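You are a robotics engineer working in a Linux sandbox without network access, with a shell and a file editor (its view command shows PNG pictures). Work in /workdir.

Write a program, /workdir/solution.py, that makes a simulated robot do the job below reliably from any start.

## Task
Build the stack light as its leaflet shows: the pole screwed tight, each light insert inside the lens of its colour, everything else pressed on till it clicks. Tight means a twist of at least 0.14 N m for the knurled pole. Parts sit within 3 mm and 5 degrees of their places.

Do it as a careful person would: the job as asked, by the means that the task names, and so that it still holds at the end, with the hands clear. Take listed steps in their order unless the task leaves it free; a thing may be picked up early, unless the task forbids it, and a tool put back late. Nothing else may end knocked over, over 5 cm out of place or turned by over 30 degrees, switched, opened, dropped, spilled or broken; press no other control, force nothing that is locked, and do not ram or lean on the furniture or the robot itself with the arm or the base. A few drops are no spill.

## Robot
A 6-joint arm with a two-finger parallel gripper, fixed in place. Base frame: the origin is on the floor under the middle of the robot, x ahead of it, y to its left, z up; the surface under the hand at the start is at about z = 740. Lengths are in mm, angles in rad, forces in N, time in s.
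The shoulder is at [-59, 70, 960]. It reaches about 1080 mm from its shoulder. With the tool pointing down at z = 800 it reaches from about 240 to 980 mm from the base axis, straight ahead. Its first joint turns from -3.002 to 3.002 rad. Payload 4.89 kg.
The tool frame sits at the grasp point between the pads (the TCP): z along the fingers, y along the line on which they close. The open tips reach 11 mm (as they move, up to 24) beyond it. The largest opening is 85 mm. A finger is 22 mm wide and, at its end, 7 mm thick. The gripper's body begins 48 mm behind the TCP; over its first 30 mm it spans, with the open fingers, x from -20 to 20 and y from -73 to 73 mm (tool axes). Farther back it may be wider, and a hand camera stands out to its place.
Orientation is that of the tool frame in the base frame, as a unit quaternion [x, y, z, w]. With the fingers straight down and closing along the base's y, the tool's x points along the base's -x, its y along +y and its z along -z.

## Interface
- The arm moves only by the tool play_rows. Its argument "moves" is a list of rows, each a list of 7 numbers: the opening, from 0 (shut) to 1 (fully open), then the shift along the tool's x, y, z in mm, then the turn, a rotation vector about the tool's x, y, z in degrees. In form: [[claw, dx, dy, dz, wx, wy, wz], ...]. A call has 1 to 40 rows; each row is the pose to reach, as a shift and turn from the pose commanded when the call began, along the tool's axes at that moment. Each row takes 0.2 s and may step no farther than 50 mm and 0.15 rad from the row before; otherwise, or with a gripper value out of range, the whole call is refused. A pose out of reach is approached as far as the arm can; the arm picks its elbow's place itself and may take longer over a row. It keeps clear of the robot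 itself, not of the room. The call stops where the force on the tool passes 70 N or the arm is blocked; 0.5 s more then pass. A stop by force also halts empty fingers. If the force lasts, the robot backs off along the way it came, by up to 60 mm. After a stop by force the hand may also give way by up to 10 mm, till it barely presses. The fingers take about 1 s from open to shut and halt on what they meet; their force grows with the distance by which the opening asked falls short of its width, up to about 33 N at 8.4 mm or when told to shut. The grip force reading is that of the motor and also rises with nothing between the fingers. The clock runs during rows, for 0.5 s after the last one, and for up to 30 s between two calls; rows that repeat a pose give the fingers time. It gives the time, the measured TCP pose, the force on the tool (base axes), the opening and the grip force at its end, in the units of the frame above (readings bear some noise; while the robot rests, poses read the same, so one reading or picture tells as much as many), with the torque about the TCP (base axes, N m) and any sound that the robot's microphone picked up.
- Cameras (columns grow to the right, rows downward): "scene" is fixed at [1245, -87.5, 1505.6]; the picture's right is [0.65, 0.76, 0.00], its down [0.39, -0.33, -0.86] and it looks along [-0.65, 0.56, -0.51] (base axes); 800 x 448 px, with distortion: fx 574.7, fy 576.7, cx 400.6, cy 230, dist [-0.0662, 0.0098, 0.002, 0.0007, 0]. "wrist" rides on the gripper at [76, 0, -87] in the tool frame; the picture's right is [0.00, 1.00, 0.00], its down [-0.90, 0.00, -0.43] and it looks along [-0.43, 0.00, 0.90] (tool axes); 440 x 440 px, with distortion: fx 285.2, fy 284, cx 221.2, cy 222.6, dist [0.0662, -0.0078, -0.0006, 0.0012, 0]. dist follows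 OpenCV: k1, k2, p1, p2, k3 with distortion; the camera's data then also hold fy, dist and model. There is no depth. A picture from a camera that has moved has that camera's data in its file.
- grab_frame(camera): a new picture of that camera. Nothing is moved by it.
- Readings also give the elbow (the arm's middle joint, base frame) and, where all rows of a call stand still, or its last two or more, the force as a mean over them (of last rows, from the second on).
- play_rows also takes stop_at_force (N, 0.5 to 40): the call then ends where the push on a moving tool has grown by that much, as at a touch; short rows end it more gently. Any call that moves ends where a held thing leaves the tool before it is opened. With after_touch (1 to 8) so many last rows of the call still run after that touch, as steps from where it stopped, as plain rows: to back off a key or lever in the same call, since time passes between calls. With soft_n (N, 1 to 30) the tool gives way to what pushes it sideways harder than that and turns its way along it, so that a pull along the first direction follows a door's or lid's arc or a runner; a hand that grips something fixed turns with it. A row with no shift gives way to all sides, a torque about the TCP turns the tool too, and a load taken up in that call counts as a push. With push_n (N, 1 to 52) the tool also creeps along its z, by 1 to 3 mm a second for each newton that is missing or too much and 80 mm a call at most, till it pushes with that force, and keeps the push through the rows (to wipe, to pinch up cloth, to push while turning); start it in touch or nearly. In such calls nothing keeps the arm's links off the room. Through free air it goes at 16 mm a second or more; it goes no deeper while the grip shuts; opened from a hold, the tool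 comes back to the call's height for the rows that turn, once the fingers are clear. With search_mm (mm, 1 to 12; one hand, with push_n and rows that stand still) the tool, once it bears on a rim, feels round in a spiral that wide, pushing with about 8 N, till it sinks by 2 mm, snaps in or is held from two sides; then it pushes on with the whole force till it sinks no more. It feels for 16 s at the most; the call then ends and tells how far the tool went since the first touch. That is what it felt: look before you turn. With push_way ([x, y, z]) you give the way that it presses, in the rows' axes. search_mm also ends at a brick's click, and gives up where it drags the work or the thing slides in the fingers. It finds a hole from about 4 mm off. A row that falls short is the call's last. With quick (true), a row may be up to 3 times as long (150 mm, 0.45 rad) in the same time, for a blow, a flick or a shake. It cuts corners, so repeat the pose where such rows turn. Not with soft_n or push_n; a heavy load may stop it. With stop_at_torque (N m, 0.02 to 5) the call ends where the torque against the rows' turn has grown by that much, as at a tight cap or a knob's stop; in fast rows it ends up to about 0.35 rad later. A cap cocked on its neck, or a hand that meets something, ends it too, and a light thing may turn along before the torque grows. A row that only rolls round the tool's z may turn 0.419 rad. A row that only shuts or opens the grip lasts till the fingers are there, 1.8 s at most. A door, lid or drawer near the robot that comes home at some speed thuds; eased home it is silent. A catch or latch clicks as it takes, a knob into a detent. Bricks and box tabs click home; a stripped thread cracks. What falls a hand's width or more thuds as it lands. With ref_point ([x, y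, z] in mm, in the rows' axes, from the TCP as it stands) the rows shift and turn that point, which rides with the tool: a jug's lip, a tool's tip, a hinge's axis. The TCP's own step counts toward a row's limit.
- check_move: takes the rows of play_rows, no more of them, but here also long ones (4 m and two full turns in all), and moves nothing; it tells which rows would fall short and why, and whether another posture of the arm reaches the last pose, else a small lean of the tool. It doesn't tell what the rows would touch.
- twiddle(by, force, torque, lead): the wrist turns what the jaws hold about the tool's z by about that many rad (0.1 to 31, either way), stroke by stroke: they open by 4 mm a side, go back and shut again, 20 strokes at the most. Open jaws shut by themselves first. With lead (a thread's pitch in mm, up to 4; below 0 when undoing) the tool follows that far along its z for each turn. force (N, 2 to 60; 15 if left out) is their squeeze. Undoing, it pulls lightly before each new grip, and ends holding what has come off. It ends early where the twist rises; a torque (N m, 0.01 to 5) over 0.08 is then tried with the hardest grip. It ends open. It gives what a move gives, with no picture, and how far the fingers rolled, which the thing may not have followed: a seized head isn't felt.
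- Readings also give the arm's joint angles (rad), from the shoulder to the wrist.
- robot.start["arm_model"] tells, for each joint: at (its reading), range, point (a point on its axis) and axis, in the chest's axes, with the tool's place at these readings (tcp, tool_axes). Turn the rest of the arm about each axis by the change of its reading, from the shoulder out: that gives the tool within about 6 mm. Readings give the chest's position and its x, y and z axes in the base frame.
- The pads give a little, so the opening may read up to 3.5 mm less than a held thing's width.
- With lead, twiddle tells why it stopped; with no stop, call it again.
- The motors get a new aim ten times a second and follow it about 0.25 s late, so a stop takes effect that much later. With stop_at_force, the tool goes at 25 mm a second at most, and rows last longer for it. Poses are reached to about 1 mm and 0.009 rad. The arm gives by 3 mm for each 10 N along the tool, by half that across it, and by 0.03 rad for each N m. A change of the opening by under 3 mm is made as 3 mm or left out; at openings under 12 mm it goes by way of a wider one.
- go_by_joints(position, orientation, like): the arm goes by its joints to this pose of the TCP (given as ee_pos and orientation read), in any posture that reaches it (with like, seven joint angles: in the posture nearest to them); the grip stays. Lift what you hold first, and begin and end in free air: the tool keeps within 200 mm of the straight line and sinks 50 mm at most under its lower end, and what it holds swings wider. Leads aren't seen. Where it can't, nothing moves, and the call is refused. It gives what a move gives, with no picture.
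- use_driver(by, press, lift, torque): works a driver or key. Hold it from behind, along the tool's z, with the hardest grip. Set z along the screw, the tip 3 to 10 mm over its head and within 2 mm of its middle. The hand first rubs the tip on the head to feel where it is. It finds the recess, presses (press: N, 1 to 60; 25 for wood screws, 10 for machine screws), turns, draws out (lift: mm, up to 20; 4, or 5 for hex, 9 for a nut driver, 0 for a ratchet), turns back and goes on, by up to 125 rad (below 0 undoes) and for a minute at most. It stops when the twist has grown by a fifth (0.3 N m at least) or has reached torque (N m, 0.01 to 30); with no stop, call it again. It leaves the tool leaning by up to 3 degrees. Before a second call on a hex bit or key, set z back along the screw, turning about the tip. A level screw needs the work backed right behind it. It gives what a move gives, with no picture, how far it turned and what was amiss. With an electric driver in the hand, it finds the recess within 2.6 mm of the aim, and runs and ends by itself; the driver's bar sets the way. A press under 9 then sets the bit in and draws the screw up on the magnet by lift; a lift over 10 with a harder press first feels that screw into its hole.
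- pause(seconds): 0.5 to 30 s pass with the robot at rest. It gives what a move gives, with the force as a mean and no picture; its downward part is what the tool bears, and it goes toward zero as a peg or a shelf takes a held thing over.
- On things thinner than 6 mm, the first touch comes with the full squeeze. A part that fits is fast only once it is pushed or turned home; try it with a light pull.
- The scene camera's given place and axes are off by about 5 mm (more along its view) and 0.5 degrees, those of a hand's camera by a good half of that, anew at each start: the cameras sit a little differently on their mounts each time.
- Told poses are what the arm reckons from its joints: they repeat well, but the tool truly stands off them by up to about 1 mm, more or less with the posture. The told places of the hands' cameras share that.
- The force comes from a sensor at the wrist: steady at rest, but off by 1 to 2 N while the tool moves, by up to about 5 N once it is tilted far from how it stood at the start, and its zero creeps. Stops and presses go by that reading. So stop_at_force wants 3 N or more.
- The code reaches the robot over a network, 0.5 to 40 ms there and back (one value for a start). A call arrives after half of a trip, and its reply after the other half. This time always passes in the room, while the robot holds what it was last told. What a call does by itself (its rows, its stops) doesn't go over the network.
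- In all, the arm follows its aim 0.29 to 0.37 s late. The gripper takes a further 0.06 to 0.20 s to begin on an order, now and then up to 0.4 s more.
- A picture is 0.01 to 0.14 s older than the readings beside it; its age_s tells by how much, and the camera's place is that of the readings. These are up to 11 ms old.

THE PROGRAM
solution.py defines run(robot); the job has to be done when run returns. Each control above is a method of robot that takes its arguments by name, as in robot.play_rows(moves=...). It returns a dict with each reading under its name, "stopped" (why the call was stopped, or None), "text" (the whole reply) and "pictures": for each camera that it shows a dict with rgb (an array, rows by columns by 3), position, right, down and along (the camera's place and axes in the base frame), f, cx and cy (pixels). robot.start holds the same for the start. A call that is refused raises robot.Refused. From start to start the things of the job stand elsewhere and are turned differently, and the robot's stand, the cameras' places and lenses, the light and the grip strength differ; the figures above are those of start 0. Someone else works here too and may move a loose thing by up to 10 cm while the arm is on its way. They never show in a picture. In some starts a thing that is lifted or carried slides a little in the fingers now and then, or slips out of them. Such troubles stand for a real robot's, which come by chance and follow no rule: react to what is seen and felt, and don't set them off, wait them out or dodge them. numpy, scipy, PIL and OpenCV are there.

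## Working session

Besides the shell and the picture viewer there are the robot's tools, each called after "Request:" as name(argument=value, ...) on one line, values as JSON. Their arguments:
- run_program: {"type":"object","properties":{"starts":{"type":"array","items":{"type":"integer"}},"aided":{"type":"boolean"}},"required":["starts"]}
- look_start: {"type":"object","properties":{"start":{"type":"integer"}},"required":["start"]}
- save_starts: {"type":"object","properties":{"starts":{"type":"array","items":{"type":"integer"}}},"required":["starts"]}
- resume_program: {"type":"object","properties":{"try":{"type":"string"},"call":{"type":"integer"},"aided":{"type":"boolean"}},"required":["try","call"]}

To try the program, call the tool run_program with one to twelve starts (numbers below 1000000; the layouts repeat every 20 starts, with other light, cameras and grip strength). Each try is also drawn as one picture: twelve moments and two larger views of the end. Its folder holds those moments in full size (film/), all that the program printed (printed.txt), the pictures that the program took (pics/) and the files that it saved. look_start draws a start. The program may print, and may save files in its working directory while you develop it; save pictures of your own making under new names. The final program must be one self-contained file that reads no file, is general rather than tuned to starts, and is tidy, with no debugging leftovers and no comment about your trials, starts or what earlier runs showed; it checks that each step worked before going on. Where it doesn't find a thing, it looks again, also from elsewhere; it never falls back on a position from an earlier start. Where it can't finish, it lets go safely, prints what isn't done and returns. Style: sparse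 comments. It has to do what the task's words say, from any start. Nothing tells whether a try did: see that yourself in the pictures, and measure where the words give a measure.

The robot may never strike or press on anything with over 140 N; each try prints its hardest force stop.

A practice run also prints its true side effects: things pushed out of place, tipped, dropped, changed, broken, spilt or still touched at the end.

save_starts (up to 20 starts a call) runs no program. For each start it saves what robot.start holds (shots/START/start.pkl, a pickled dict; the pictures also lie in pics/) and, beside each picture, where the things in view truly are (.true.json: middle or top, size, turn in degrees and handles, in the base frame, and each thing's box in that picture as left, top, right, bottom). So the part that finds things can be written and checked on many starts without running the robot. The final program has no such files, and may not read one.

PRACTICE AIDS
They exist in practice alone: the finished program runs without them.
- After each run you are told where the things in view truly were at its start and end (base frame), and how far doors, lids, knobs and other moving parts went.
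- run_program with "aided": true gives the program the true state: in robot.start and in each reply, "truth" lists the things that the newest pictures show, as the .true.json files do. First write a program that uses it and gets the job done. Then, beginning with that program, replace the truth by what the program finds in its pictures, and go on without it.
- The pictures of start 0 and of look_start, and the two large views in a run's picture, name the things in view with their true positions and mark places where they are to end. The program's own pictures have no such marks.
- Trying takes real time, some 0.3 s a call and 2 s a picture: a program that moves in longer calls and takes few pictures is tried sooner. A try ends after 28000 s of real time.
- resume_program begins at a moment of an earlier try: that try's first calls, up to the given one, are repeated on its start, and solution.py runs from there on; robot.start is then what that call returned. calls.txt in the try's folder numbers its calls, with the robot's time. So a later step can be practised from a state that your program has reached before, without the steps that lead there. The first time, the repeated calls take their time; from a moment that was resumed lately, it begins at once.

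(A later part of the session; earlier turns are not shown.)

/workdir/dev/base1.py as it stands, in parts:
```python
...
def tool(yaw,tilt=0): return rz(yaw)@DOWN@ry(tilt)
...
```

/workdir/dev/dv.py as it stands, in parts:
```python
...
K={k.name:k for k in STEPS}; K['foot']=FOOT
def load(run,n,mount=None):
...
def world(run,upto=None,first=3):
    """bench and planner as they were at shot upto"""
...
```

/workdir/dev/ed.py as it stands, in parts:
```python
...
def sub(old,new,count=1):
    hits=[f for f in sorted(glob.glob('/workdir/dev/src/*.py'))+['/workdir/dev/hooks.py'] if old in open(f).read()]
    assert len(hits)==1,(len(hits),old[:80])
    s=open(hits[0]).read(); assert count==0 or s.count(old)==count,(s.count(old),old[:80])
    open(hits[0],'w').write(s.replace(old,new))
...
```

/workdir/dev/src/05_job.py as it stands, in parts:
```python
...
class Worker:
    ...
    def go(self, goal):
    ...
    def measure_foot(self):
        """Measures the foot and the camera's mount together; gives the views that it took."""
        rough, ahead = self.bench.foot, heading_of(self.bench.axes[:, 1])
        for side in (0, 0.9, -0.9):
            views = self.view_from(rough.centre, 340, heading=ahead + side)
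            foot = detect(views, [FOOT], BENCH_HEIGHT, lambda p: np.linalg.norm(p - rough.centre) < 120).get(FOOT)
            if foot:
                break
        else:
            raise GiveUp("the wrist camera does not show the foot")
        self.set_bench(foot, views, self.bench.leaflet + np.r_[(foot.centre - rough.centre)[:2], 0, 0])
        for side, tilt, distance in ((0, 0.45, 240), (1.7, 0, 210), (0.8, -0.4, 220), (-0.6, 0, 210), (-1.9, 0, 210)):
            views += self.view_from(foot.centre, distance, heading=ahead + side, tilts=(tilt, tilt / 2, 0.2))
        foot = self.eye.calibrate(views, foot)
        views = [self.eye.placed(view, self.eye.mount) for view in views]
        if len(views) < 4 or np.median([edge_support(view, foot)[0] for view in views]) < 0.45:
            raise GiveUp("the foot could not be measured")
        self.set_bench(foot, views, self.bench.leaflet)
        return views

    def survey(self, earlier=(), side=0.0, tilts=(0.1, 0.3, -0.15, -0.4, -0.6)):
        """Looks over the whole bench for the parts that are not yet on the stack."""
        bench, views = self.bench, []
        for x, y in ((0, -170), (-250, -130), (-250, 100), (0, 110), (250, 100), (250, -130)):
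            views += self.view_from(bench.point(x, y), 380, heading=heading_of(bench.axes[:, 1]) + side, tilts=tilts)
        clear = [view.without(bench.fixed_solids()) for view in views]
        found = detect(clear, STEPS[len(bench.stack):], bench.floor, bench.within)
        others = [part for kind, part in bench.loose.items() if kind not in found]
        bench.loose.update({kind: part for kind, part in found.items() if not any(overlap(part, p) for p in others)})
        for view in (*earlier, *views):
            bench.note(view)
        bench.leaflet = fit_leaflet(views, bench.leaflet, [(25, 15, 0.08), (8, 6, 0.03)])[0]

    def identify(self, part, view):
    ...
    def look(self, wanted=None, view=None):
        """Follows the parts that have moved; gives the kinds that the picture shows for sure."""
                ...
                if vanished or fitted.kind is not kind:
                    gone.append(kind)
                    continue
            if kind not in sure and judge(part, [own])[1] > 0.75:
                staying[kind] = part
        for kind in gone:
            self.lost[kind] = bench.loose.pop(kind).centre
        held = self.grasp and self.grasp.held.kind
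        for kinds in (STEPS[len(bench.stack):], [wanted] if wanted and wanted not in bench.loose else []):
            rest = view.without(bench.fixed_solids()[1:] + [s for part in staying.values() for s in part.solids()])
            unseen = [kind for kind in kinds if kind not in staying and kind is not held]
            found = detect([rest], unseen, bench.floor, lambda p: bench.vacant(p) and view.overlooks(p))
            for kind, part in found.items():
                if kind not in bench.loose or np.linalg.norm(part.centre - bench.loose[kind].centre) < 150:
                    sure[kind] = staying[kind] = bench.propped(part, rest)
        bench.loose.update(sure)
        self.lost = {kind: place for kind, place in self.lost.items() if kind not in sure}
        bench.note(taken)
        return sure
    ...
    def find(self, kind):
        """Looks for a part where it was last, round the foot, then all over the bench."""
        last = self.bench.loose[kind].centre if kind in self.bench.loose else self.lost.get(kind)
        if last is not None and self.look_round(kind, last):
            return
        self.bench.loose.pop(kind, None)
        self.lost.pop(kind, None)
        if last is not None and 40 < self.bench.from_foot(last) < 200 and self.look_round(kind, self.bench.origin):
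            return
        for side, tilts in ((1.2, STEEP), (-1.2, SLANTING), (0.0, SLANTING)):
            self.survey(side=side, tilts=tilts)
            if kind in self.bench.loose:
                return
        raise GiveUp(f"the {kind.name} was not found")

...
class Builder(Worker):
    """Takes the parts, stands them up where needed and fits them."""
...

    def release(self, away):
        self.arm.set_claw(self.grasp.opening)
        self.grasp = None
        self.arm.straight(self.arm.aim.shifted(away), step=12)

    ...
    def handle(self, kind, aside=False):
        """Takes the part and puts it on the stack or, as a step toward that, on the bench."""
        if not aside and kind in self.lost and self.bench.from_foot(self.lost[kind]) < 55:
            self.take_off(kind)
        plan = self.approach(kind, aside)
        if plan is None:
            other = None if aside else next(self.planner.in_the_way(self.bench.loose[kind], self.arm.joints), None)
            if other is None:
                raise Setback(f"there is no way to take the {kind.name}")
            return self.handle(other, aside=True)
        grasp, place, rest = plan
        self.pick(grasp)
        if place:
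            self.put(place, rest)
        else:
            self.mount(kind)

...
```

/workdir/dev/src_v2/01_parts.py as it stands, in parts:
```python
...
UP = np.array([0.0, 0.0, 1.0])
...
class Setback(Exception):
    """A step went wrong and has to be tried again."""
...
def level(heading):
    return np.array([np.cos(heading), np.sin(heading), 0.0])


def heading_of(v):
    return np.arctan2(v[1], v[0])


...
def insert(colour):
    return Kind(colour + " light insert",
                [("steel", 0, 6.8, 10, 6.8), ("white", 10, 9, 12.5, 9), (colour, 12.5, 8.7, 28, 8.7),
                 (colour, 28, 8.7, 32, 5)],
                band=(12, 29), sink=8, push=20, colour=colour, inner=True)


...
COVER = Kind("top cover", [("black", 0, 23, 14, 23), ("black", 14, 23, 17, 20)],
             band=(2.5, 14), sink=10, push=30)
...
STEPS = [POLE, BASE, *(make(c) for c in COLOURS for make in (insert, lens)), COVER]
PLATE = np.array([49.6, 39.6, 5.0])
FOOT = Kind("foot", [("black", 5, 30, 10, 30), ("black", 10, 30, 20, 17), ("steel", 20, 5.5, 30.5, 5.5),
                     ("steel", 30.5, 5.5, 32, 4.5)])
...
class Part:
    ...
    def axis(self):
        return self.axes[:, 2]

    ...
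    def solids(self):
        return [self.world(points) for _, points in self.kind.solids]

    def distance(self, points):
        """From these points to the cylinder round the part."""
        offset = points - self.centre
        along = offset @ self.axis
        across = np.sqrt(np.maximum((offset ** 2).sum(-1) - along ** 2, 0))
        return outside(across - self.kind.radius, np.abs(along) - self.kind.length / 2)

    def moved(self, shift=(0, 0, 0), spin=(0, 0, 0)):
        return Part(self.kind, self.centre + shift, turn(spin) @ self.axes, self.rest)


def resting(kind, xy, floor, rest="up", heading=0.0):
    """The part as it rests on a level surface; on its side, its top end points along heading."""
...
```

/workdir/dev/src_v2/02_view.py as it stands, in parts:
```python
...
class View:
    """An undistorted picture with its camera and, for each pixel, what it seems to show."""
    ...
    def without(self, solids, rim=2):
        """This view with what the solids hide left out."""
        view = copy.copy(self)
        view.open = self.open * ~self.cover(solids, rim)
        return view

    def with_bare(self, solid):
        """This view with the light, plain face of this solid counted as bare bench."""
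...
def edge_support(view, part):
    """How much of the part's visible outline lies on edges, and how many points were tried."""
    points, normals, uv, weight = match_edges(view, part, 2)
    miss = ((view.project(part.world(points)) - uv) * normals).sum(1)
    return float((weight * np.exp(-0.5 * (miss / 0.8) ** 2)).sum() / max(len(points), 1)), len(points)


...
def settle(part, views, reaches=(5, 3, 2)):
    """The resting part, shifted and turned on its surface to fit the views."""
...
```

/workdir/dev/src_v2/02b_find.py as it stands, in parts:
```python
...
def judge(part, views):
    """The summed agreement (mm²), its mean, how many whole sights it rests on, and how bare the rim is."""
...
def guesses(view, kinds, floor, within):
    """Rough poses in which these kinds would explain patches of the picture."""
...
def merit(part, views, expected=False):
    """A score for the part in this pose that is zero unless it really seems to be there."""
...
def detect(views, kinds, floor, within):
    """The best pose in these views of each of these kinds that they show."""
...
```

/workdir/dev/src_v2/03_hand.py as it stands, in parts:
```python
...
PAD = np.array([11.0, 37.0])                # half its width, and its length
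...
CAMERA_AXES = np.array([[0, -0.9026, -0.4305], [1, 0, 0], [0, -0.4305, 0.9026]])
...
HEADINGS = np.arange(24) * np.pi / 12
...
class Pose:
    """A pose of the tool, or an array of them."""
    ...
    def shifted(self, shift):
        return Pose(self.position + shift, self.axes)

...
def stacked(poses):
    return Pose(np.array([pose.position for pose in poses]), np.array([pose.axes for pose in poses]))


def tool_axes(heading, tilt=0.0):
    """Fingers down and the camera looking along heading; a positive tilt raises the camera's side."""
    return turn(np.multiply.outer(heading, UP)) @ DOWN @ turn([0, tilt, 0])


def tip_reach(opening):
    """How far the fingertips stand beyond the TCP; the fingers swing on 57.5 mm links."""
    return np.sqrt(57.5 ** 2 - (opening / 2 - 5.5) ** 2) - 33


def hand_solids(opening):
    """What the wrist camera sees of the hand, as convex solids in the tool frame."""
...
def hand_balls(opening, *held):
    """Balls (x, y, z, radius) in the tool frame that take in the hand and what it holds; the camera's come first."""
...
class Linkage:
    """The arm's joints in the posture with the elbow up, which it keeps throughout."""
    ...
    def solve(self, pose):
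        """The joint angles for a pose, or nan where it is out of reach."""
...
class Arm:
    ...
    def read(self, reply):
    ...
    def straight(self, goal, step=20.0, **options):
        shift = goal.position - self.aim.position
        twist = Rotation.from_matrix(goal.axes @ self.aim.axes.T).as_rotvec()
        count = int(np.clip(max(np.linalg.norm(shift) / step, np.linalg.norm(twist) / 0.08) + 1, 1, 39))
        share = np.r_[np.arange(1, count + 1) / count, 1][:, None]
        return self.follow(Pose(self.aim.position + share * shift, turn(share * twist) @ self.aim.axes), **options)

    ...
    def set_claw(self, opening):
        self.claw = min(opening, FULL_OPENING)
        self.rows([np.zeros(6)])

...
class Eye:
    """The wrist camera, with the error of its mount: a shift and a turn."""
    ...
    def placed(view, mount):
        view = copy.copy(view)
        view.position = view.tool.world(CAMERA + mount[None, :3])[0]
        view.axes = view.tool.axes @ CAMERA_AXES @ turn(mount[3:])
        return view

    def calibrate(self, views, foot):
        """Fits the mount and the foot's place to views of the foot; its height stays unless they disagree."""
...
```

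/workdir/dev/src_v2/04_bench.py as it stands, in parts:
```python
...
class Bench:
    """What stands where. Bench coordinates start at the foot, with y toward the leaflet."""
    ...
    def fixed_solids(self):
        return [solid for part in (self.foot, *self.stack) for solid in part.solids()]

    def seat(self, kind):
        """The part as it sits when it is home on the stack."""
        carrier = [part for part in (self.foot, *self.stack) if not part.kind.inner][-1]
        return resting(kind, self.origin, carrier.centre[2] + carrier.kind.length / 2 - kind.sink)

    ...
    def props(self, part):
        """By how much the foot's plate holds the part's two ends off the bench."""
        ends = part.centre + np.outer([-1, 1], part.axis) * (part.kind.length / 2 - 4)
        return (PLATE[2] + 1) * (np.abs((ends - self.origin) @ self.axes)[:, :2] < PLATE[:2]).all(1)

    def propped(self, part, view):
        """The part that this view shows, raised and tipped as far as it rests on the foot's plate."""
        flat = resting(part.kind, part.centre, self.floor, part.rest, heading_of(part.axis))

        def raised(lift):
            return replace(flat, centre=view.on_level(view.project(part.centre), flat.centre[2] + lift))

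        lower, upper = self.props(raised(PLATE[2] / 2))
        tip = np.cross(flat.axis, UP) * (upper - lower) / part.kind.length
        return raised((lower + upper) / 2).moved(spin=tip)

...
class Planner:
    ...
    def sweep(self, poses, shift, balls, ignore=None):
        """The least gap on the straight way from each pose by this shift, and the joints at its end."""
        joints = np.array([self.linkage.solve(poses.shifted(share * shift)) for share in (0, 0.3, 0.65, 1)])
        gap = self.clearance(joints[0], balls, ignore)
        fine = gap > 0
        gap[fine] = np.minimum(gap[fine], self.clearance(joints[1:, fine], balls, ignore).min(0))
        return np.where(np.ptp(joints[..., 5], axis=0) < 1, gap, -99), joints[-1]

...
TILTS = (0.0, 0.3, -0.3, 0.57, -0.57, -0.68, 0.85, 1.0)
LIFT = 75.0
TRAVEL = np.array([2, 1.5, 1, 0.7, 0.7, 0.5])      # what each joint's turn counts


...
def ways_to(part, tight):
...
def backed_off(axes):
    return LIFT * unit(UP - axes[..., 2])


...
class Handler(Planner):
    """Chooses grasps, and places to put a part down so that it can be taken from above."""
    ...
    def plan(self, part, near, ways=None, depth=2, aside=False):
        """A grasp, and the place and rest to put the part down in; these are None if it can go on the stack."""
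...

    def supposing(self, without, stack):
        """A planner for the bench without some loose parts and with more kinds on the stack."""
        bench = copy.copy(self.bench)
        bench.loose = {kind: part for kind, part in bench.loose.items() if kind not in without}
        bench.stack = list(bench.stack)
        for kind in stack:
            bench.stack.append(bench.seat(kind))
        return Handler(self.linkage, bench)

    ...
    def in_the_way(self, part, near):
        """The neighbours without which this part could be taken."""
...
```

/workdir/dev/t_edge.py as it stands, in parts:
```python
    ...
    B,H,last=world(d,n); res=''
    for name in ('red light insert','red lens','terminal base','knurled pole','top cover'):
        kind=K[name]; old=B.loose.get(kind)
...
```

View /workdir/runs/030_start130/film.png

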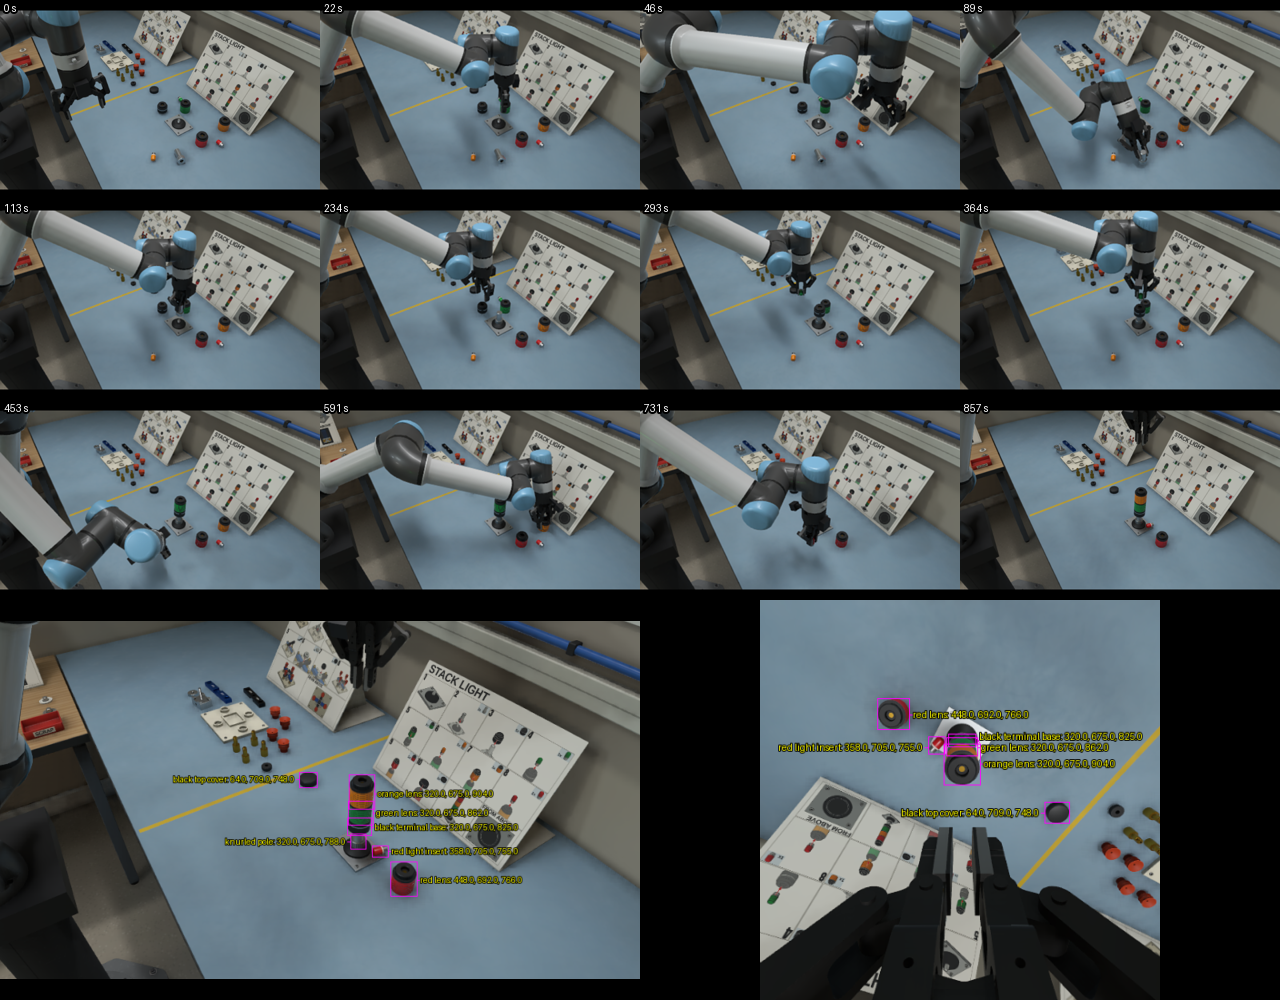

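```bash
cd /workdir; ls runs/030_start130 runs/030_start130/pics | tr '\n' ' '; tail -5 runs/030_start130/calls.txt | cut -c1-200; cat dev/hooks.py; cat dev/t_look.py
```

```text
runs/030_start130: calls.txt film film.png pics printed.txt solution.py  runs/030_start130/pics: 000_scene.json 000_scene.png 000_wrist.json 000_wrist.png 001_scene.json 001_scene.png 005_wrist.json 005_wrist.png 008_wrist.json 008_wrist.png 012_wrist.json 012_wrist.png 015_wrist.json 015_wrist.png 019_wrist.json 019_wrist.png 023_wrist.json 023_wrist.png 027_wrist.json 027_wrist.png 030_wrist.json 030_wrist.png 034_wrist.json 034_wrist.png 037_wrist.json 037_wrist.png 041_wrist.json 041_wrist.png 044_wrist.json 044_wrist.png 049_wrist.json 049_wrist.png 061_wrist.json 061_wrist.png 073_wrist.json 073_wrist.png 083_wrist.json 083_wrist.png 105_wrist.json 105_wrist.png 114_wrist.json 114_wrist.png 133_wrist.json 133_wrist.png 142_wrist.json 142_wrist.png 153_wrist.json 153_wrist.png 163_wrist.json 163_wrist.png 174_wrist.json 174_wrist.png 182_wrist.json 182_wrist.png 200_wrist.json 200_wrist.png 209_wrist.json 209_wrist.png 228_wrist.json 228_wrist.png 237_wrist.json 237_wrist.png 242_wrist.json 242_wrist.png 246_wrist.json 246_wrist.png 254_wrist.json 254_wrist.png 265_wrist.json 265_wrist.png 274_wrist.json 274_wrist.png 284_wrist.json 284_wrist.png 292_wrist.json 292_wrist.png 310_wrist.json 310_wrist.png 320_wrist.json 320_wrist.png 328_wrist.json 328_wrist.png 337_wrist.json 337_wrist.png 355_wrist.json 355_wrist.png 363_wrist.json 363_wrist.png 371_wrist.json 371_wrist.png 381_wrist.json 381_wrist.png 389_wrist.json 389_wrist.png 405_wrist.json 405_wrist.png 410_wrist.json 410_wrist.png 417_wrist.json 417_wrist.png 421_wrist.json 421_wrist.png 424_wrist.json 424_wrist.png 427_wrist.json 427_wrist.png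 430_wrist.json 430_wrist.png 433_wrist.json 433_wrist.png 436_wrist.json 436_wrist.png 440_wrist.json 440_wrist.png 444_wrist.json 444_wrist.png 447_wrist.json 447_wrist.png 450_wrist.json 450_wrist.png 453_wrist.json 453_wrist.png 456_wrist.json 456_wrist.png 459_wrist.json 459_wrist.png 462_wrist.json 462_wrist.png 465_wrist.json 465_wrist.png 468_wrist.json 468_wrist.png 471_wrist.json 471_wrist.png 474_wrist.json 474_wrist.png 428 848.2 s grab_frame
429 850.6 s play_rows
430 851.6 s pause
431 851.6 s grab_frame
432 856.9 s play_rows


# ================= DEV HOOKS
import pickle, time, traceback
np.set_printoptions(suppress=True, precision=1, linewidth=220)
_T={}; _N=[0]; _LOG=open('log.txt','w'); _S={}
def _log(*a): print(*a,file=_LOG,flush=True)
_KNOWN={'stopped','text','time','ee_pos','orientation','ft_force','wrist_torque','opening','grasp_force','joint angles','elbow',"joints allow a turn about the tool's z of",'chest position','chest axes','truth','pictures','mean force'}
class _Proxy:
    def __init__(s,r): s.r=r; s.Refused=r.Refused; s.start=r.start; s.n=0; s.last=r.start; pickle.dump({k:v for k,v in r.start.items() if k!='pictures'},open('start.pkl','wb'))
    def __getattr__(s,name):
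        f=getattr(s.r,name)
        def g(**kw):
            o=f(**kw); s.n+=1
            for x in o.get('truth') or []: _T[x['name']]=x
            if name=='grab_frame':
                _N[0]+=1; b=_S.get('b')
                pickle.dump(dict(pic=o['pictures'][kw['camera']],cam=kw['camera'],p=np.array(s.last['ee_pos']),opening=s.last['opening'],truth=o.get('truth'),mount=b.eye.mount,
                    loose={k.name:(p.centre,p.axes,p.rest) for k,p in b.bench.loose.items()} if b.bench else {},
                    held=(b.grasp.held.kind.name,b.grasp.held.centre,b.grasp.held.axes) if b.grasp else None,
                    foot=(b.bench.foot.centre,b.bench.foot.axes) if b.bench else None,leaflet=b.bench.leaflet if b.bench else None,stack=len(b.bench.stack) if b.bench else 0),open(f'shot{_N[0]:03d}.pkl','wb'))
                _log(f'   #{s.n} shot {_N[0]}')
            else:
                s.last=o
                extra={k:v for k,v in o.items() if k not in _KNOWN}
                opts={k:v for k,v in kw.items() if k!='moves'}
                if name!='pause' or extra:
                    _log(f'   #{s.n}',name if name!='play_rows' else f"rows{len(kw['moves'])}",opts or '','t',o['time'],'p',np.array(o['ee_pos']),'F',np.array(o.get('mean force',o['ft_force'])),'M',o['wrist_torque'],'w',o['opening'],o['grasp_force'],(o['stopped'] or '')[:70],extra or '')
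                if any('leant' in k or 'pop' in str(v) or 'crack' in str(v) for k,v in extra.items()): print('!!',s.n,str(extra)[:90])
            return o
        return g
def _name(kind): return {'terminal base':'black terminal base','top cover':'black top cover'}.get(kind.name,kind.name)
def _err(p):
    t=_T.get(_name(p.kind))
    return '' if t is None else f"err {p.centre-np.array(t['centre'])} tilt {t['tilt']}"
def _d(x):
    if isinstance(x,Part): return f"<{x.kind.name} {x.rest} {x.centre} h{np.degrees(heading_of(x.axis)) if x.rest=='side' else 0:.0f} {_err(x)}>"
    if isinstance(x,Kind): return x.name
    if isinstance(x,Pose): return f"P{x.position} h{np.degrees(heading_of(x.axes[:,1])-np.pi/2):.0f} t{np.arctan2(x.axes[2,0],-x.axes[2,2]):.2f}"
    if isinstance(x,Grasp): return f"G({_d(x.pose)} w{x.width} c{x.cost:.1f})"
    if isinstance(x,dict): return ' '.join(_d(v) for v in x.values())
    if isinstance(x,(tuple,list)): return '('+', '.join(_d(v) for v in x)+')'
    if isinstance(x,View): return 'V'
    return str(x)
def _wrap(cls,name,after=None):
    if not hasattr(cls,name): return
    f=getattr(cls,name)
    def g(s,*a,**k):
        _log(name,*[_d(x) for x in a]); t=time.process_time()
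        try: r=f(s,*a,**k)
        except Exception as e: _log('  ',name,'raised',repr(e)); raise
        _log('  =',name,_d(r) if r is not None else '',after(s) if after else '',f'[{time.process_time()-t:.1f}s]'); return r
    setattr(cls,name,g)
def _held(s):
    if not s.grasp: return ''
    h=s.grasp.held; return f"{h.centre} upright {np.degrees(s.grasp.upright):.1f} {_err(s.arm.pose.carry(h))}"
for _n in 'look find approach mount put fit handle enter press screw put_back take_off'.split(): _wrap(Builder,_n)
_wrap(Builder,'pick',_held); _wrap(Builder,'check_hold',_held)
_wrap(Builder,'survey',lambda s:_d(s.bench.loose)+f' leaflet {s.bench.leaflet}')
_wrap(Builder,'measure_foot',lambda s:f'{s.bench.foot.centre.round(2).tolist()} {s.eye.mount[:3]} {np.degrees(s.eye.mount[3:]).round(2).tolist()}')
_follow=Arm.follow
def _f(s,poses,**k):
    r=_follow(s,poses,**k); e=s.pose.position-poses.position[-1]
    if k or np.linalg.norm(e)>1.5: _log('      miss',e,np.degrees(Rotation.from_matrix(s.pose.axes@poses.axes[-1].T).as_rotvec()))
    return r
Arm.follow=_f
_init=Builder.__init__
def _i(s,r): _init(s,r); _S['b']=s
Builder.__init__=_i
_run=run
def run(robot):
    p=_Proxy(robot)
    try: _run(p)
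    except Exception: traceback.print_exc(); _log(traceback.format_exc())
    b=_S['b']; print('calls',p.n,'shots',_N[0],'time',p.last['time'],'cpu',round(time.process_time()))
    if b.bench: cv2.imwrite('map.png',np.dstack([b.bench.bare,b.bench.room>0,b.bench.strange]).astype(np.uint8).transpose(1,0,2)[::-1]*255)
import sys; sys.path.insert(0,'/workdir/dev')
from dv import *
def nm(k): return {'terminal base':'black terminal base','top cover':'black top cover'}.get(k.name,k.name)
def relook(d,k,name,drop=True,B=None):
    v=load(d,k)
    if B is None: B,H,_=world(d,k)
    w=Builder.__new__(Builder); w.bench=B; w.grasp=None; w.lost={}; B.loose=dict(v.loose)
    if drop: B.loose.pop(K[name],None)
    r=w.look(K[name],v); p=r.get(K[name]); t={x['name']:x for x in v.s['truth']}.get(nm(K[name]))
    return v,p,t,B
if __name__=='__main__':
    ims=[]
    for s,name,ks in ((63,'green light insert',(49,50,51,64,65,66)),(64,'knurled pole',(17,18,19,20,21)),(65,'knurled pole',(23,24,51,52,53,54,55,56,57)),(66,'orange lens',(69,70))):
        for k in ks:
            d=f'/workdir/runs/023_start{s}'; v,p,t,B=relook(d,k,name)
            txt=f'{p.rest} err {p.centre-t["centre"]} tilt {np.degrees(np.arccos(p.axis[2])):.0f}' if p else '-'
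            if p:
                H=Handler(Linkage(pickle.load(open(d+'/start.pkl','rb'))),B); near=H.linkage.solve(v.tool)
                pl=H.plan(p,near) or H.plan(p,near,ways_to(p,True)); txt+=f' plan {pl and (pl[0].way,pl[2])}'
            print(s,k,t and (t['centre'],t['tilt']),txt)
```

```bash
cd /workdir; python - <<'E'
import cv2,numpy as np,glob
fs=sorted(glob.glob('runs/030_start130/pics/*_wrist.png'))
fs=[f for f in fs if int(f.split('/')[-1][:3])>=389]
print(len(fs),[f.split('/')[-1][:3] for f in fs])
ims=[cv2.imread(f) for f in fs[:12]]
for im,f in zip(ims,fs): cv2.putText(im,f.split('/')[-1][:3],(5,20),0,.7,(0,255,255),2)
W=np.vstack([np.hstack(ims[i:i+4]) for i in (0,4,8)])
cv2.imwrite('view/a.png',W)
E
sed -n 350,400p runs/030_start130/calls.txt | tr '\n' ';' | cut -c1-1500; cat runs/030_start130/pics/410_wrist.json
```

```text
22 ['389', '405', '410', '417', '421', '424', '427', '430', '433', '436', '440', '444', '447', '450', '453', '456', '459', '462', '465', '468', '471', '474']
350 724.2 s play_rows;351 727.7 s play_rows;352 728.9 s play_rows;353 731.0 s play_rows;354 733.1 s play_rows;355 735.0 s play_rows;356 736.5 s play_rows;357 738.7 s play_rows;358 740.0 s play_rows;359 744.2 s play_rows;360 746.1 s play_rows;361 749.6 s play_rows;362 752.1 s play_rows;363 753.1 s pause;364 753.1 s grab_frame;365 755.3 s play_rows;366 760.1 s play_rows;367 762.4 s play_rows;368 763.4 s pause;369 763.4 s grab_frame;370 765.4 s play_rows;371 770.3 s play_rows;372 771.7 s play_rows;373 773.2 s play_rows;374 774.2 s pause;375 774.2 s grab_frame;376 779.3 s play_rows;377 780.6 s play_rows;378 781.6 s pause;379 781.6 s grab_frame;380 784.2 s play_rows;381 785.2 s pause;382 785.2 s grab_frame;383 787.6 s play_rows;384 788.6 s pause;385 788.6 s grab_frame;386 791.1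 s play_rows;387 792.1 s pause;388 792.1 s grab_frame;389 795.6 s play_rows;390 796.6 s pause;391 796.6 s grab_frame;392 799.2 s play_rows;393 800.2 s pause;394 800.2 s grab_frame;395 807.9 s play_rows;396 809.1 s play_rows;397 810.1 s pause;398 810.2 s grab_frame;399 812.5 s play_rows;400 813.6 s pause;
{"position": [552.5, 611.2, 1009.5], "right": [-0.2605, -0.9655, 0.0007], "down": [-0.6409, 0.1734, 0.7478], "along": [-0.7221, 0.1942, -0.664], "f": 285.2, "cx": 221.2, "cy": 222.6, "fy": 284.0, "dist": [0.0662, -0.0078, -0.0006, 0.0012, 0], "model": "radial", "age_s": 0.046}
```

View /workdir/view/a.png

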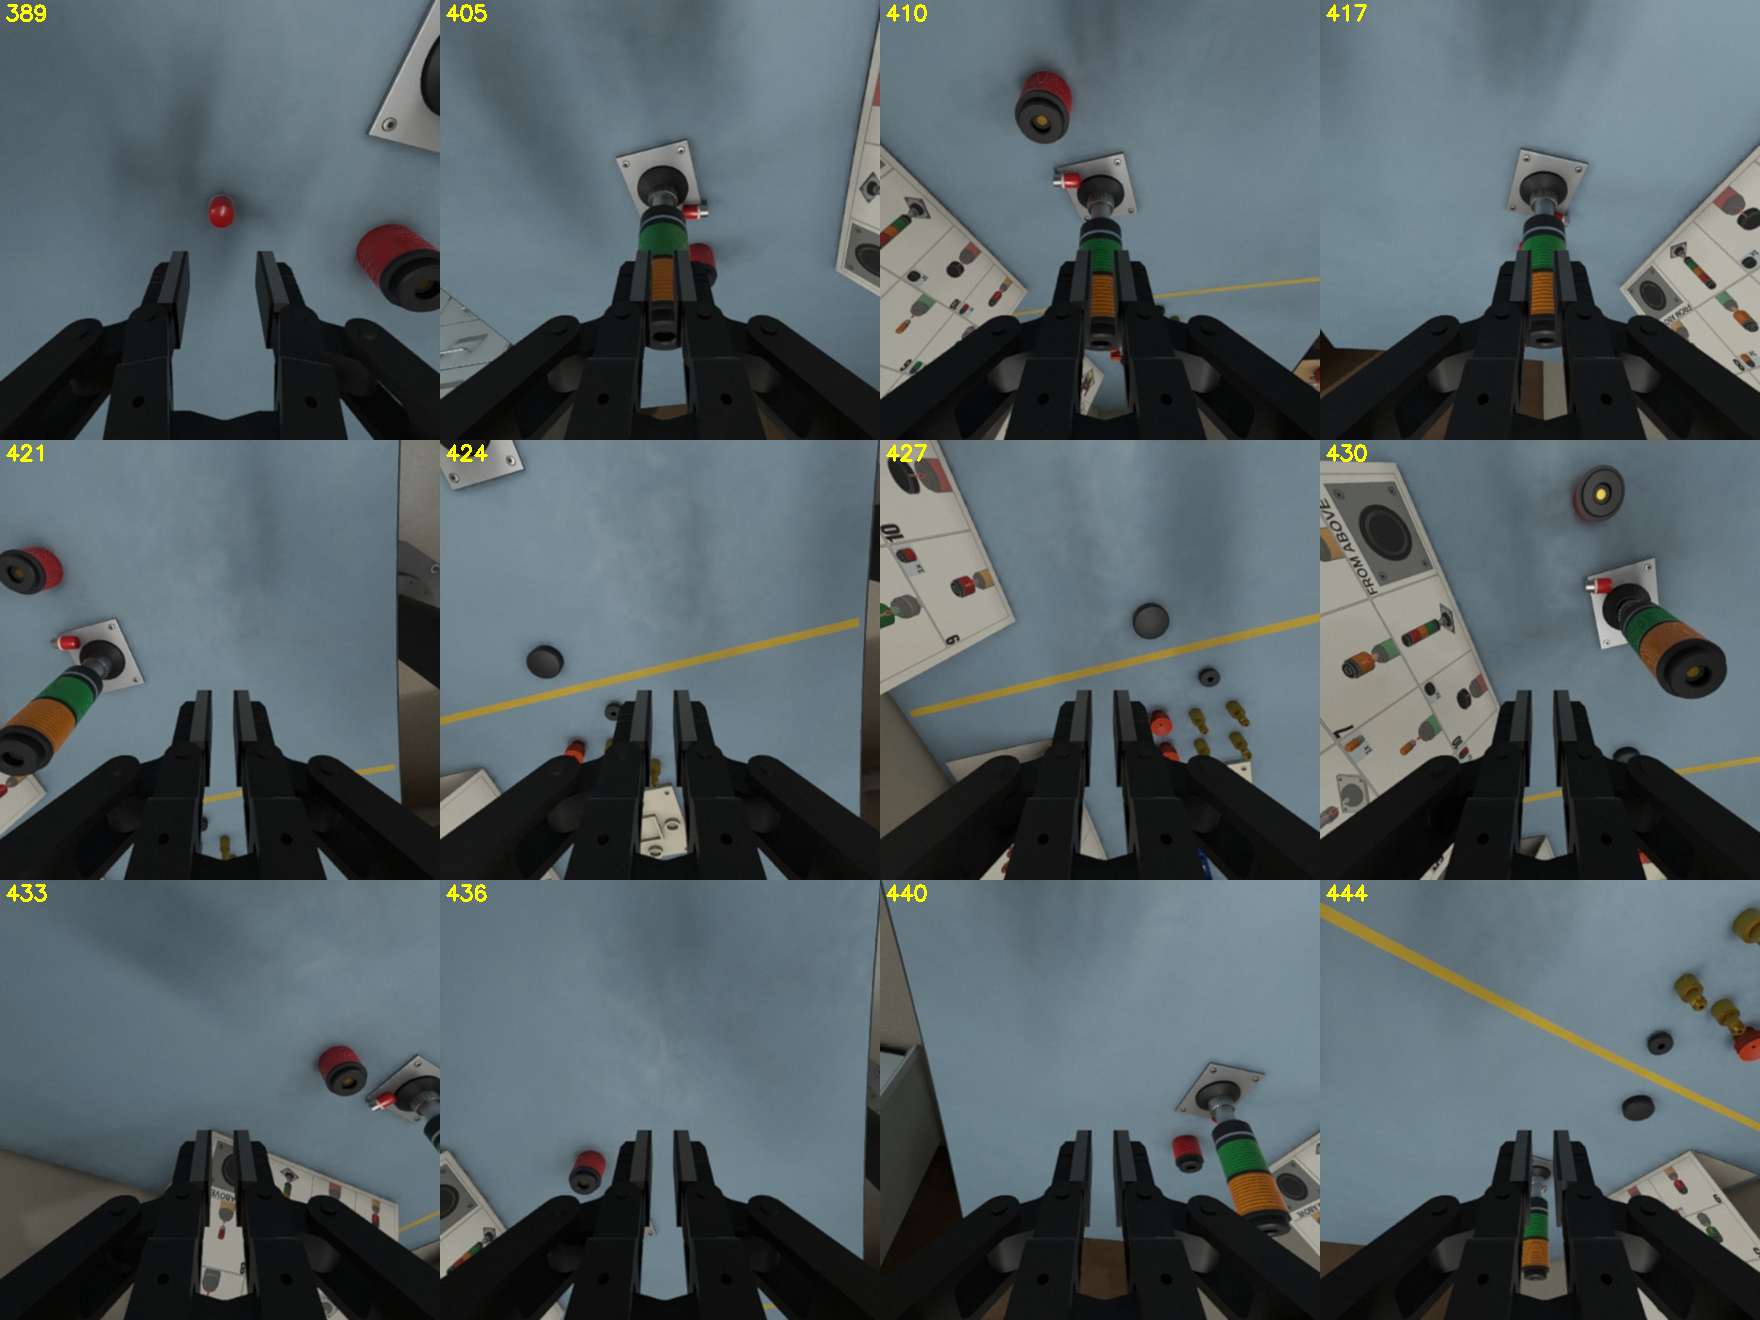

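```bash
cd /workdir; cat > dev/t_130.py <<'E'
import sys; sys.path.insert(0,'/workdir/dev')
from dv import *
import json
def pic(d,n):
    j=json.load(open(f'{d}/pics/{n:03d}_wrist.json')); j['rgb']=cv2.imread(f'{d}/pics/{n:03d}_wrist.png')[...,::-1].copy(); return j
def wview(d,n,opening,mount=np.zeros(6)):
    v=View(pic(d,n)); ax=v.axes@CAMERA_AXES.T; v.tool=Pose(v.position-ax@np.array([76,0,-87.]),ax)
    return Eye.placed(v,mount).without([v.tool.world(q) for q in hand_solids(opening)],3)
d='/workdir/runs/030_start130'
vs=[wview(d,n,85) for n in (5,8,12,15,19,23)]
foot=detect(vs[:1],[FOOT],740,lambda p:True)[FOOT]; eye=Eye(None); foot=eye.calibrate(vs,foot)
if foot.axes[1,1]<0: foot=foot.moved(spin=np.pi*UP)
def bench():
    B=Bench(foot,np.r_[foot.centre[:2]+212*foot.axes[:2,1],heading_of(foot.axes[:,0]),740])
    for k in STEPS[:6]: B.stack.append(B.seat(k))
    B.loose={K['red lens']:resting(K['red lens'],(448,692),740),COVER:resting(COVER,(64,709),740)}
    for n in (27,30,34,37,41,44): pass
    B.room[:]=50; B.lane[:]=500
    return B
if __name__=='__main__':
    print(foot.centre,eye.mount)
    kind=K['red light insert']
    for n in (405,410,417,421,430,433,440,456,465,468):
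        v=wview(d,n,9,eye.mount); B=bench(); w=Builder.__new__(Builder); w.bench=B; w.grasp=None; w.lost={}
        r=w.look(kind,v); p=r.get(kind)
        view=v.with_bare(foot.solids()[0]); out=[]
        for first in (1,5):
            rest=view.without(B.fixed_solids()[first:]+[s for p_ in B.loose.values() if p_.kind is not kind for s in p_.solids()])
            g=[settle(q,[rest],(4,3,2)) for q in guesses(rest,[kind],740,lambda p:np.linalg.norm(p[:2]-(358,705))<40)]
            out.append([(q.rest,q.centre.round(),np.round(judge(q,[rest])[1:],2),np.round(edge_support(rest,q)[0],2),round(merit(q,[rest]))) for q in g if q.rest=='side'][:1])
        print(n,p and (p.rest,p.centre,np.degrees(heading_of(p.axis)).round()),*out,sep='\n    ')
E
python dev/t_130.py
```

```text
[319.4  675.28 756.  ] [ 1.97 -0.57 -5.56 -0.    0.   -0.  ]
405
    None
    [('side', array([360., 705., 749.]), array([0.9 , 0.73, 0.71]), np.float64(0.78), 0)]
    [('side', array([361., 705., 749.]), array([0.85, 0.74, 0.61]), np.float64(0.78), 0)]
410
    None
    [('side', array([352., 707., 749.]), array([0.98, 0.81, 0.59]), np.float64(0.78), 0)]
    [('side', array([352., 707., 749.]), array([0.99, 1.  , 0.46]), np.float64(0.73), 493)]
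417
    None
    []
    []
421
    ('side', array([355.45, 708.12, 752.  ]), np.float64(-102.0))
    [('side', array([355., 710., 749.]), array([1.28, 1.  , 0.79]), np.float64(0.86), 839)]
    [('side', array([355., 710., 749.]), array([1.26, 1.  , 0.71]), np.float64(0.88), 840)]
430
    None
    [('side', array([358., 693., 749.]), array([0.69, 0.97, 0.79]), np.float64(0.31), 0)]
    [('side', array([353., 694., 749.]), array([0.83, 1.  , 0.52]), np.float64(0.39), 271)]
433
    None
    [('side', array([351., 706., 749.]), array([0.94, 0.72, 0.73]), np.float64(0.78), 0)]
    [('side', array([350., 706., 749.]), array([0.97, 1.  , 0.56]), np.float64(0.74), 565)]
440
    None
    []
    []
456
    None
    []
    []
465
    None
    []
    []
468
    None
    []
    []
```

```bash
cd /workdir; cat dev/ed.py; python - <<'E'
import sys; sys.path.insert(0,'dev')
p='dev/src/05_job.py'
s=open(p).read()
old=s[s.index("        for kinds in (STEPS[len(bench.stack):], [wanted] if wanted"):s.index("            unseen = [kind for kind in kinds")]
new='''        searches = [(STEPS[len(bench.stack):], 1)]
        if wanted and wanted not in bench.loose:        # a coloured part can be told from the foot behind it
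            searches += [([wanted], 1), ([wanted] if wanted.colour else [], len(FOOT.solids))]
        for kinds, first in searches:
            known = bench.fixed_solids()[first:] + [solid for part in staying.values() for solid in part.solids()]
            rest = view.without(known)
'''
s=s.replace(old,new)
old='''        """Looks over the whole bench for the parts that are not yet on the stack."""
'''
new='''        """Looks over the whole bench for the parts that are not yet on the stack; gives the views."""
'''
assert old in s; s=s.replace(old,new)
old='''[(25, 15, 0.08), (8, 6, 0.03)])[0]
'''
assert old in s; s=s.replace(old,old+"        return views\n")
old='''            self.survey(side=side, tilts=tilts)
            if kind in self.bench.loose:
                return
'''
new='''            views = self.survey(side=side, tilts=tilts)
            if kind in self.bench.loose or any(kind in self.look(kind, view) for view in views):
                return
'''
assert old in s; s=s.replace(old,new)
open(p,'w').write(s)
p='dev/src/04_bench.py'
s=open(p).read()
old=s[s.index("        ends = part.centre + np.outer([-1, 1], part.axis)"):s.index("    def propped(")]
new='''        points = part.centre + np.outer([-1, 1, 0], part.axis) * (part.kind.length / 2 - 4)
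        inside = (PLATE[:2] - np.abs((points - self.origin) @ self.axes)[:, :2]).min(1)
        return (PLATE[2] + 1) * ((inside[:2] > 0) | (inside[2] > 3))

'''
s=s.replace(old,new); open(p,'w').write(s)
E
cat > /tmp/t.py <<'E'
import sys; sys.path.insert(0,'/workdir/dev')
from t_130 import *
st=pickle.load(open(glob.glob('/workdir/runs/*_start70/start.pkl')[0],'rb')); L=Linkage(st)
kind=K['red light insert']
for n in (405,410,417,421,430,433,440,456,465,468):
    v=wview(d,n,9,eye.mount); B=bench(); w=Builder.__new__(Builder); w.bench=B; w.grasp=None; w.lost={}
    B.note=lambda v:None
    r=w.look(kind,v); p=r.get(kind); pl=None
    if p:
        H=Handler(L,B); near=L.solve(v.tool); pl=H.plan(p,near) or H.plan(p,near,ways_to(p,True))
    print(n,p and (p.rest,p.centre,np.degrees(heading_of(p.axis)).round(),p.axis[2].round(2)),pl and (pl[0].way,pl[2]))
E
python /tmp/t.py
```

```text
import glob
def sub(old,new,count=1):
    hits=[f for f in sorted(glob.glob('/workdir/dev/src/*.py'))+['/workdir/dev/hooks.py'] if old in open(f).read()]
    assert len(hits)==1,(len(hits),old[:80])
    s=open(hits[0]).read(); assert count==0 or s.count(old)==count,(s.count(old),old[:80])
    open(hits[0],'w').write(s.replace(old,new))
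def span(start,end,new):
    hits=[f for f in sorted(glob.glob('/workdir/dev/src/*.py')) if start in open(f).read()]
    assert len(hits)==1,(len(hits),start)
    s=open(hits[0]).read(); a=s.index(start); b=s.index(end,a+1) if end else len(s)
    open(hits[0],'w').write(s[:a]+new+s[b:])
405 None None
410 ('side', array([356.75, 705.13, 755.  ]), np.float64(-106.0), np.float64(0.0)) None
417 None None
421 ('side', array([356.17, 706.12, 755.  ]), np.float64(-102.0), np.float64(0.0)) None
430 ('side', array([354.25, 694.74, 755.  ]), np.float64(75.0), np.float64(0.0)) None
433 ('side', array([356.68, 703.99, 755.  ]), np.float64(-107.0), np.float64(0.0)) None
440 None None
456 None None
465 None None
468 None None
```

```bash
cd /workdir; cat dev/t_dead.py; nproc; cat > dev/t_dead2.py <<'E'
import sys; sys.path.insert(0,'/workdir/dev')
from dv import *
from multiprocessing import Pool
RUNS=sorted(glob.glob('/workdir/runs/022_*'))
W={}
def scene(seed):
    R=np.random.default_rng(seed); d=RUNS[seed%len(RUNS)]
    if d not in W: W[d]=world(d,14)
    B0,H0,_=W[d]; n=int(R.integers(0,9)); kind=STEPS[n]
    H=H0.supposing(STEPS[:n+1],STEPS[:n]); B=H.bench
    while 1:
        r=R.uniform(30,110); a=R.uniform(0,7); rest='side' if kind is not COVER and R.random()<.85 else 'up'
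        p=resting(kind,B.origin+r*level(a),B.floor,rest,R.uniform(0,7)); lo,up=B.props(p)
        p=p.moved((lo+up)/2*UP,np.cross(p.axis,UP)*(up-lo)/kind.length)
        pts=p.world(kind.hull)
        pts=np.vstack([pts,(pts+pts[::-1])/2,(pts+np.roll(pts,32,0))/2]); rr=np.linalg.norm((pts-B.origin)[:,:2],axis=1); z=pts[:,2]-B.floor
        if (rr>np.interp(z,[10,20,21],[30,17,16])).all() and all(q.distance(pts).min()>0 for q in B.loose.values()): break
    B.loose[kind]=p
    near=H.linkage.solve(Pose(B.origin+300*UP,tool_axes(heading_of(B.axes[:,1]))))
    return H,p,near,r,n
def one(seed):
    H,p,near,r,n=scene(seed); t=time.process_time()
    ok=H.plan(p,near) or H.plan(p,near,ways_to(p,True)); how='grasp' if ok else ''
    if not ok and next(H.in_the_way(p,near),None): how='other'
    if not how and hasattr(H,'nudges'): how='nudge' if H.nudges(p,near) else ''
    return seed,p.kind.name.split()[-1],p.rest,r,how,time.process_time()-t
if __name__=='__main__':
    with Pool(2) as P: res=P.map(one,range(int(sys.argv[1])),chunksize=4)
    for name in ('pole','base','insert','lens','cover'):
        print(name,*[f"{lo}-{hi}: {dict(collections.Counter(x[4] or 'DEAD' for x in res if x[1]==name and lo<=x[3]<hi))}" for lo,hi in ((30,55),(55,80),(80,110))],sep=' | ')
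    print('dead',[x[0] for x in res if not x[4]],'max t',max(x[5] for x in res))
E
time python dev/t_dead2.py 300
```

```text
import sys; sys.path.insert(0,'/workdir/dev')
from dv import *
import multiprocessing as mp
run=sys.argv[1]
B,H,last=world(run,16)
near=H.linkage.solve(Pose(B.point(0,-100,260),tool_axes(heading_of(B.axes[:,1]))))
loose0=dict(B.loose)
def job(a):
    name,rest,n=a
    kind=K[name]; rng=np.random.default_rng(n)
    B.stack=[]
    for k in STEPS[:STEPS.index(kind)]: B.stack.append(B.seat(k))
    while True:
        xy=rng.uniform(-130,130,2); p=resting(kind,B.point(*xy),B.floor,rest,rng.uniform(0,6.3))
        h=(p.world(kind.hull)-B.origin)@B.axes
        if np.hypot(*xy)<130 and not ((abs(h[:,0])<PLATE[0])&(abs(h[:,1])<PLATE[1])&(h[:,2]<6)).any() and np.hypot(*xy)>35+kind.radius and B.within(p.centre): break
    B.loose={kind:p}
    t=time.time(); r=H.plan(p,near) or H.plan(p,near,ways_to(p,True))
    return name,rest,xy,bool(r),time.time()-t
cases=[(n,r,i) for n,r in [('green light insert','side'),('red light insert','side'),('red lens','side'),('red lens','up'),('red lens','down'),('top cover','up'),('top cover','down')] for i in range(40)]
with mp.Pool(2) as P: R=P.map(job,cases)
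import collections
G=collections.defaultdict(list)
for n,r,xy,ok,t in R: G[n,r].append((np.hypot(*xy),ok,t,xy))
for k,v in G.items():
    print(k,'fail',sum(not o for _,o,_,_ in v),'of',len(v),'at',[tuple(map(int,xy)) for d,o,_,xy in sorted(v,key=lambda a:a[0]) if not o],'max t %.1f'%max(t for _,_,t,_ in v))
2
pole | 30-55: {'grasp': 3} | 55-80: {'grasp': 15} | 80-110: {'grasp': 17}
base | 30-55: {'grasp': 3} | 55-80: {'grasp': 15} | 80-110: {'grasp': 8}
insert | 30-55: {'grasp': 18, 'DEAD': 10} | 55-80: {'grasp': 38, 'DEAD': 3, 'other': 1} | 80-110: {'grasp': 37, 'other': 1}
lens | 30-55: {'grasp': 8, 'DEAD': 1} | 55-80: {'grasp': 44, 'DEAD': 1} | 80-110: {'grasp': 39}
cover | 30-55: {} | 55-80: {'DEAD': 2, 'grasp': 11} | 80-110: {'grasp': 24, 'DEAD': 1}
dead [20, 22, 26, 39, 83, 121, 137, 144, 145, 152, 176, 194, 206, 227, 236, 246, 282, 285] max t 4.171711263000006
real	1m55.353s
user	3m45.881s
sys	0m0.931s
```

```bash
cd /workdir; python - <<'E'
import sys; sys.path.insert(0,'dev')
from ed import *
sub('''    def supposing(self, without, stack):
''','''    def nudge(self, part, near):
        """A pose of the shut fingers beside the part and a stroke that pushes it into the open, if there is one."""
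        hull, balls, found = part.world(part.kind.hull[::2]), hand_balls(0), []
        for heading, side in itertools.product(HEADINGS, (1, -1)):
            way = side * level(heading + np.pi / 2)
            room = self.bench.distance(hull + np.multiply.outer(np.linspace(0, STROKE, 8), way)[:, None], part.kind)
            if room.min() < min(room[0].min(), 4) - 2:
                continue
            behind = part.centre - way * (((part.centre - hull) @ way).max() + 12)
            for tilt, height in itertools.product(TILTS, (2, PLATE[2] + 3)):
                axes = tool_axes(heading, tilt)
                tips = np.r_[behind[:2], self.bench.floor + height + PAD[0] * abs(np.sin(tilt))]
                pose, back = Pose(tips - tip_reach(0) * axes[:, 2], axes), backed_off(axes)
                gaps, joints = self.sweep(stacked([pose, pose, pose.shifted(STROKE * way)]),
                                          np.array([back, STROKE * way, back]), balls, part.kind)
                if gaps.min() > 0.5:
                    free = min(self.bench.distance(part.centre + STROKE * way + 15 * UP, part.kind), 80)
                    cost = 6 / max(gaps.min(), 1) + abs(tilt) + 0.1 * (height - free)
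                    found.append((cost + 0.3 * np.abs(joints[0] - near) @ TRAVEL, pose, STROKE * way))
        return min(found, key=lambda f: f[0])[1:] if found else None

    def supposing(self, without, stack):
''')
sub('''LIFT = 75.0
''','''LIFT = 75.0
STROKE = 70.0
''')
sub('''            if other is None:
                raise Setback(f"there is no way to take the {kind.name}")
            return self.handle(other, aside=True)
''','''            return self.handle(other, aside=True) if other else self.push_clear(kind)
''')
sub('''    def release(self, away):
''','''    def push_clear(self, kind):
        """Pushes a part that cannot be taken where it lies into the open."""
        arm, nudge = self.arm, self.planner.nudge(self.bench.loose[kind], self.arm.joints)
        if nudge is None:
            raise Setback(f"there is no way to take the {kind.name}")
        pose, stroke = nudge
        arm.set_claw(0)
        self.go(self.linkage.solve(pose.shifted(backed_off(pose.axes))))
        arm.straight(pose, step=4.5, stop_at_force=4)
        if arm.pose.position[2] - pose.position[2] > 3:
            self.planner.barred.append(self.linkage.solve(pose))
        else:
            if arm.stopped:
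                arm.straight(arm.pose.shifted(1.5 * UP))
            arm.straight(arm.aim.shifted(stroke), step=3, stop_at_force=5)
        self.lost[kind] = self.bench.loose.pop(kind).centre + arm.pose.position - pose.position
        arm.straight(arm.pose.shifted(backed_off(pose.axes)), step=12)

    def release(self, away):
''')
sub("put_back take_off'","put_back take_off push_clear'")
E
cat > /tmp/t2.py <<'E'
import sys; sys.path.insert(0,'/workdir/dev')
from t_dead2 import *
for s in [20, 22, 26, 39, 83, 121, 137, 144, 145, 152, 176, 194, 206, 227, 236, 246, 282, 285]:
    H,p,near,r,n=scene(s); t=time.time(); N=H.nudge(p,near); B=H.bench; t=time.time()-t
    at=((p.centre-B.origin)@B.axes).round()
    if N:
        pose,st=N; q=resting(p.kind,p.centre+st*58/70,B.floor,p.rest,heading_of(p.axis)); ok=bool(H.plan(q,near))
        print(s,p.kind.name,p.rest,at,'tilt %.2f'%np.arctan2(pose.axes[2,0],-pose.axes[2,2]),'to',((q.centre-B.origin)@B.axes).round(),ok,'%.1fs'%t)
    else: print(s,p.kind.name,p.rest,at,round(np.degrees(heading_of(p.axis@B.axes))),'NONE %.1fs'%t)
E
python /tmp/t2.py
```

```text
20 top cover up [44. 50.  9.] 0 NONE 0.5s
22 red light insert side [37. 27. 15.] -176 NONE 0.6s
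26 red lens side [43. 22. 29.] -34 NONE 0.4s
39 top cover up [42. 60.  9.] 0 NONE 0.5s
83 red light insert side [50. -3. 12.] tilt 1.00 to [91. 38.  9.] True 0.7s
121 green light insert side [27. 47.  9.] tilt 0.30 to [85. 46.  9.] True 0.5s
137 orange light insert side [-51.   8.  12.] tilt 0.57 to [-80. -42.   9.] True 1.0s
144 green light insert up [ -4. -39.  22.] tilt -0.68 to [-62. -39.  16.] True 1.0s
145 orange light insert side [10. 50. 12.] tilt 0.57 to [68. 50.  9.] True 0.8s
152 red light insert side [48. 17. 12.] -143 NONE 0.6s
176 green light insert up [41. 10. 22.] 0 NONE 0.6s
194 top cover up [-26.  96.   8.] 0 NONE 0.2s
206 orange light insert side [47. 39.  9.] -3 NONE 0.6s
227 green lens side [24. 65. 23.] -18 NONE 0.2s
236 orange light insert side [55.  8. 12.] tilt -0.57 to [84. 59.  9.] True 0.4s
246 red light insert side [ 38. -40.  12.] tilt -0.30 to [ 89. -12.   9.] True 0.8s
282 red light insert side [ 15. -42.  12.] tilt -0.57 to [ 73. -42.   9.] True 0.4s
285 red light insert side [45. 21. 15.] tilt -0.57 to [45. 79.  9.] True 0.5s
```

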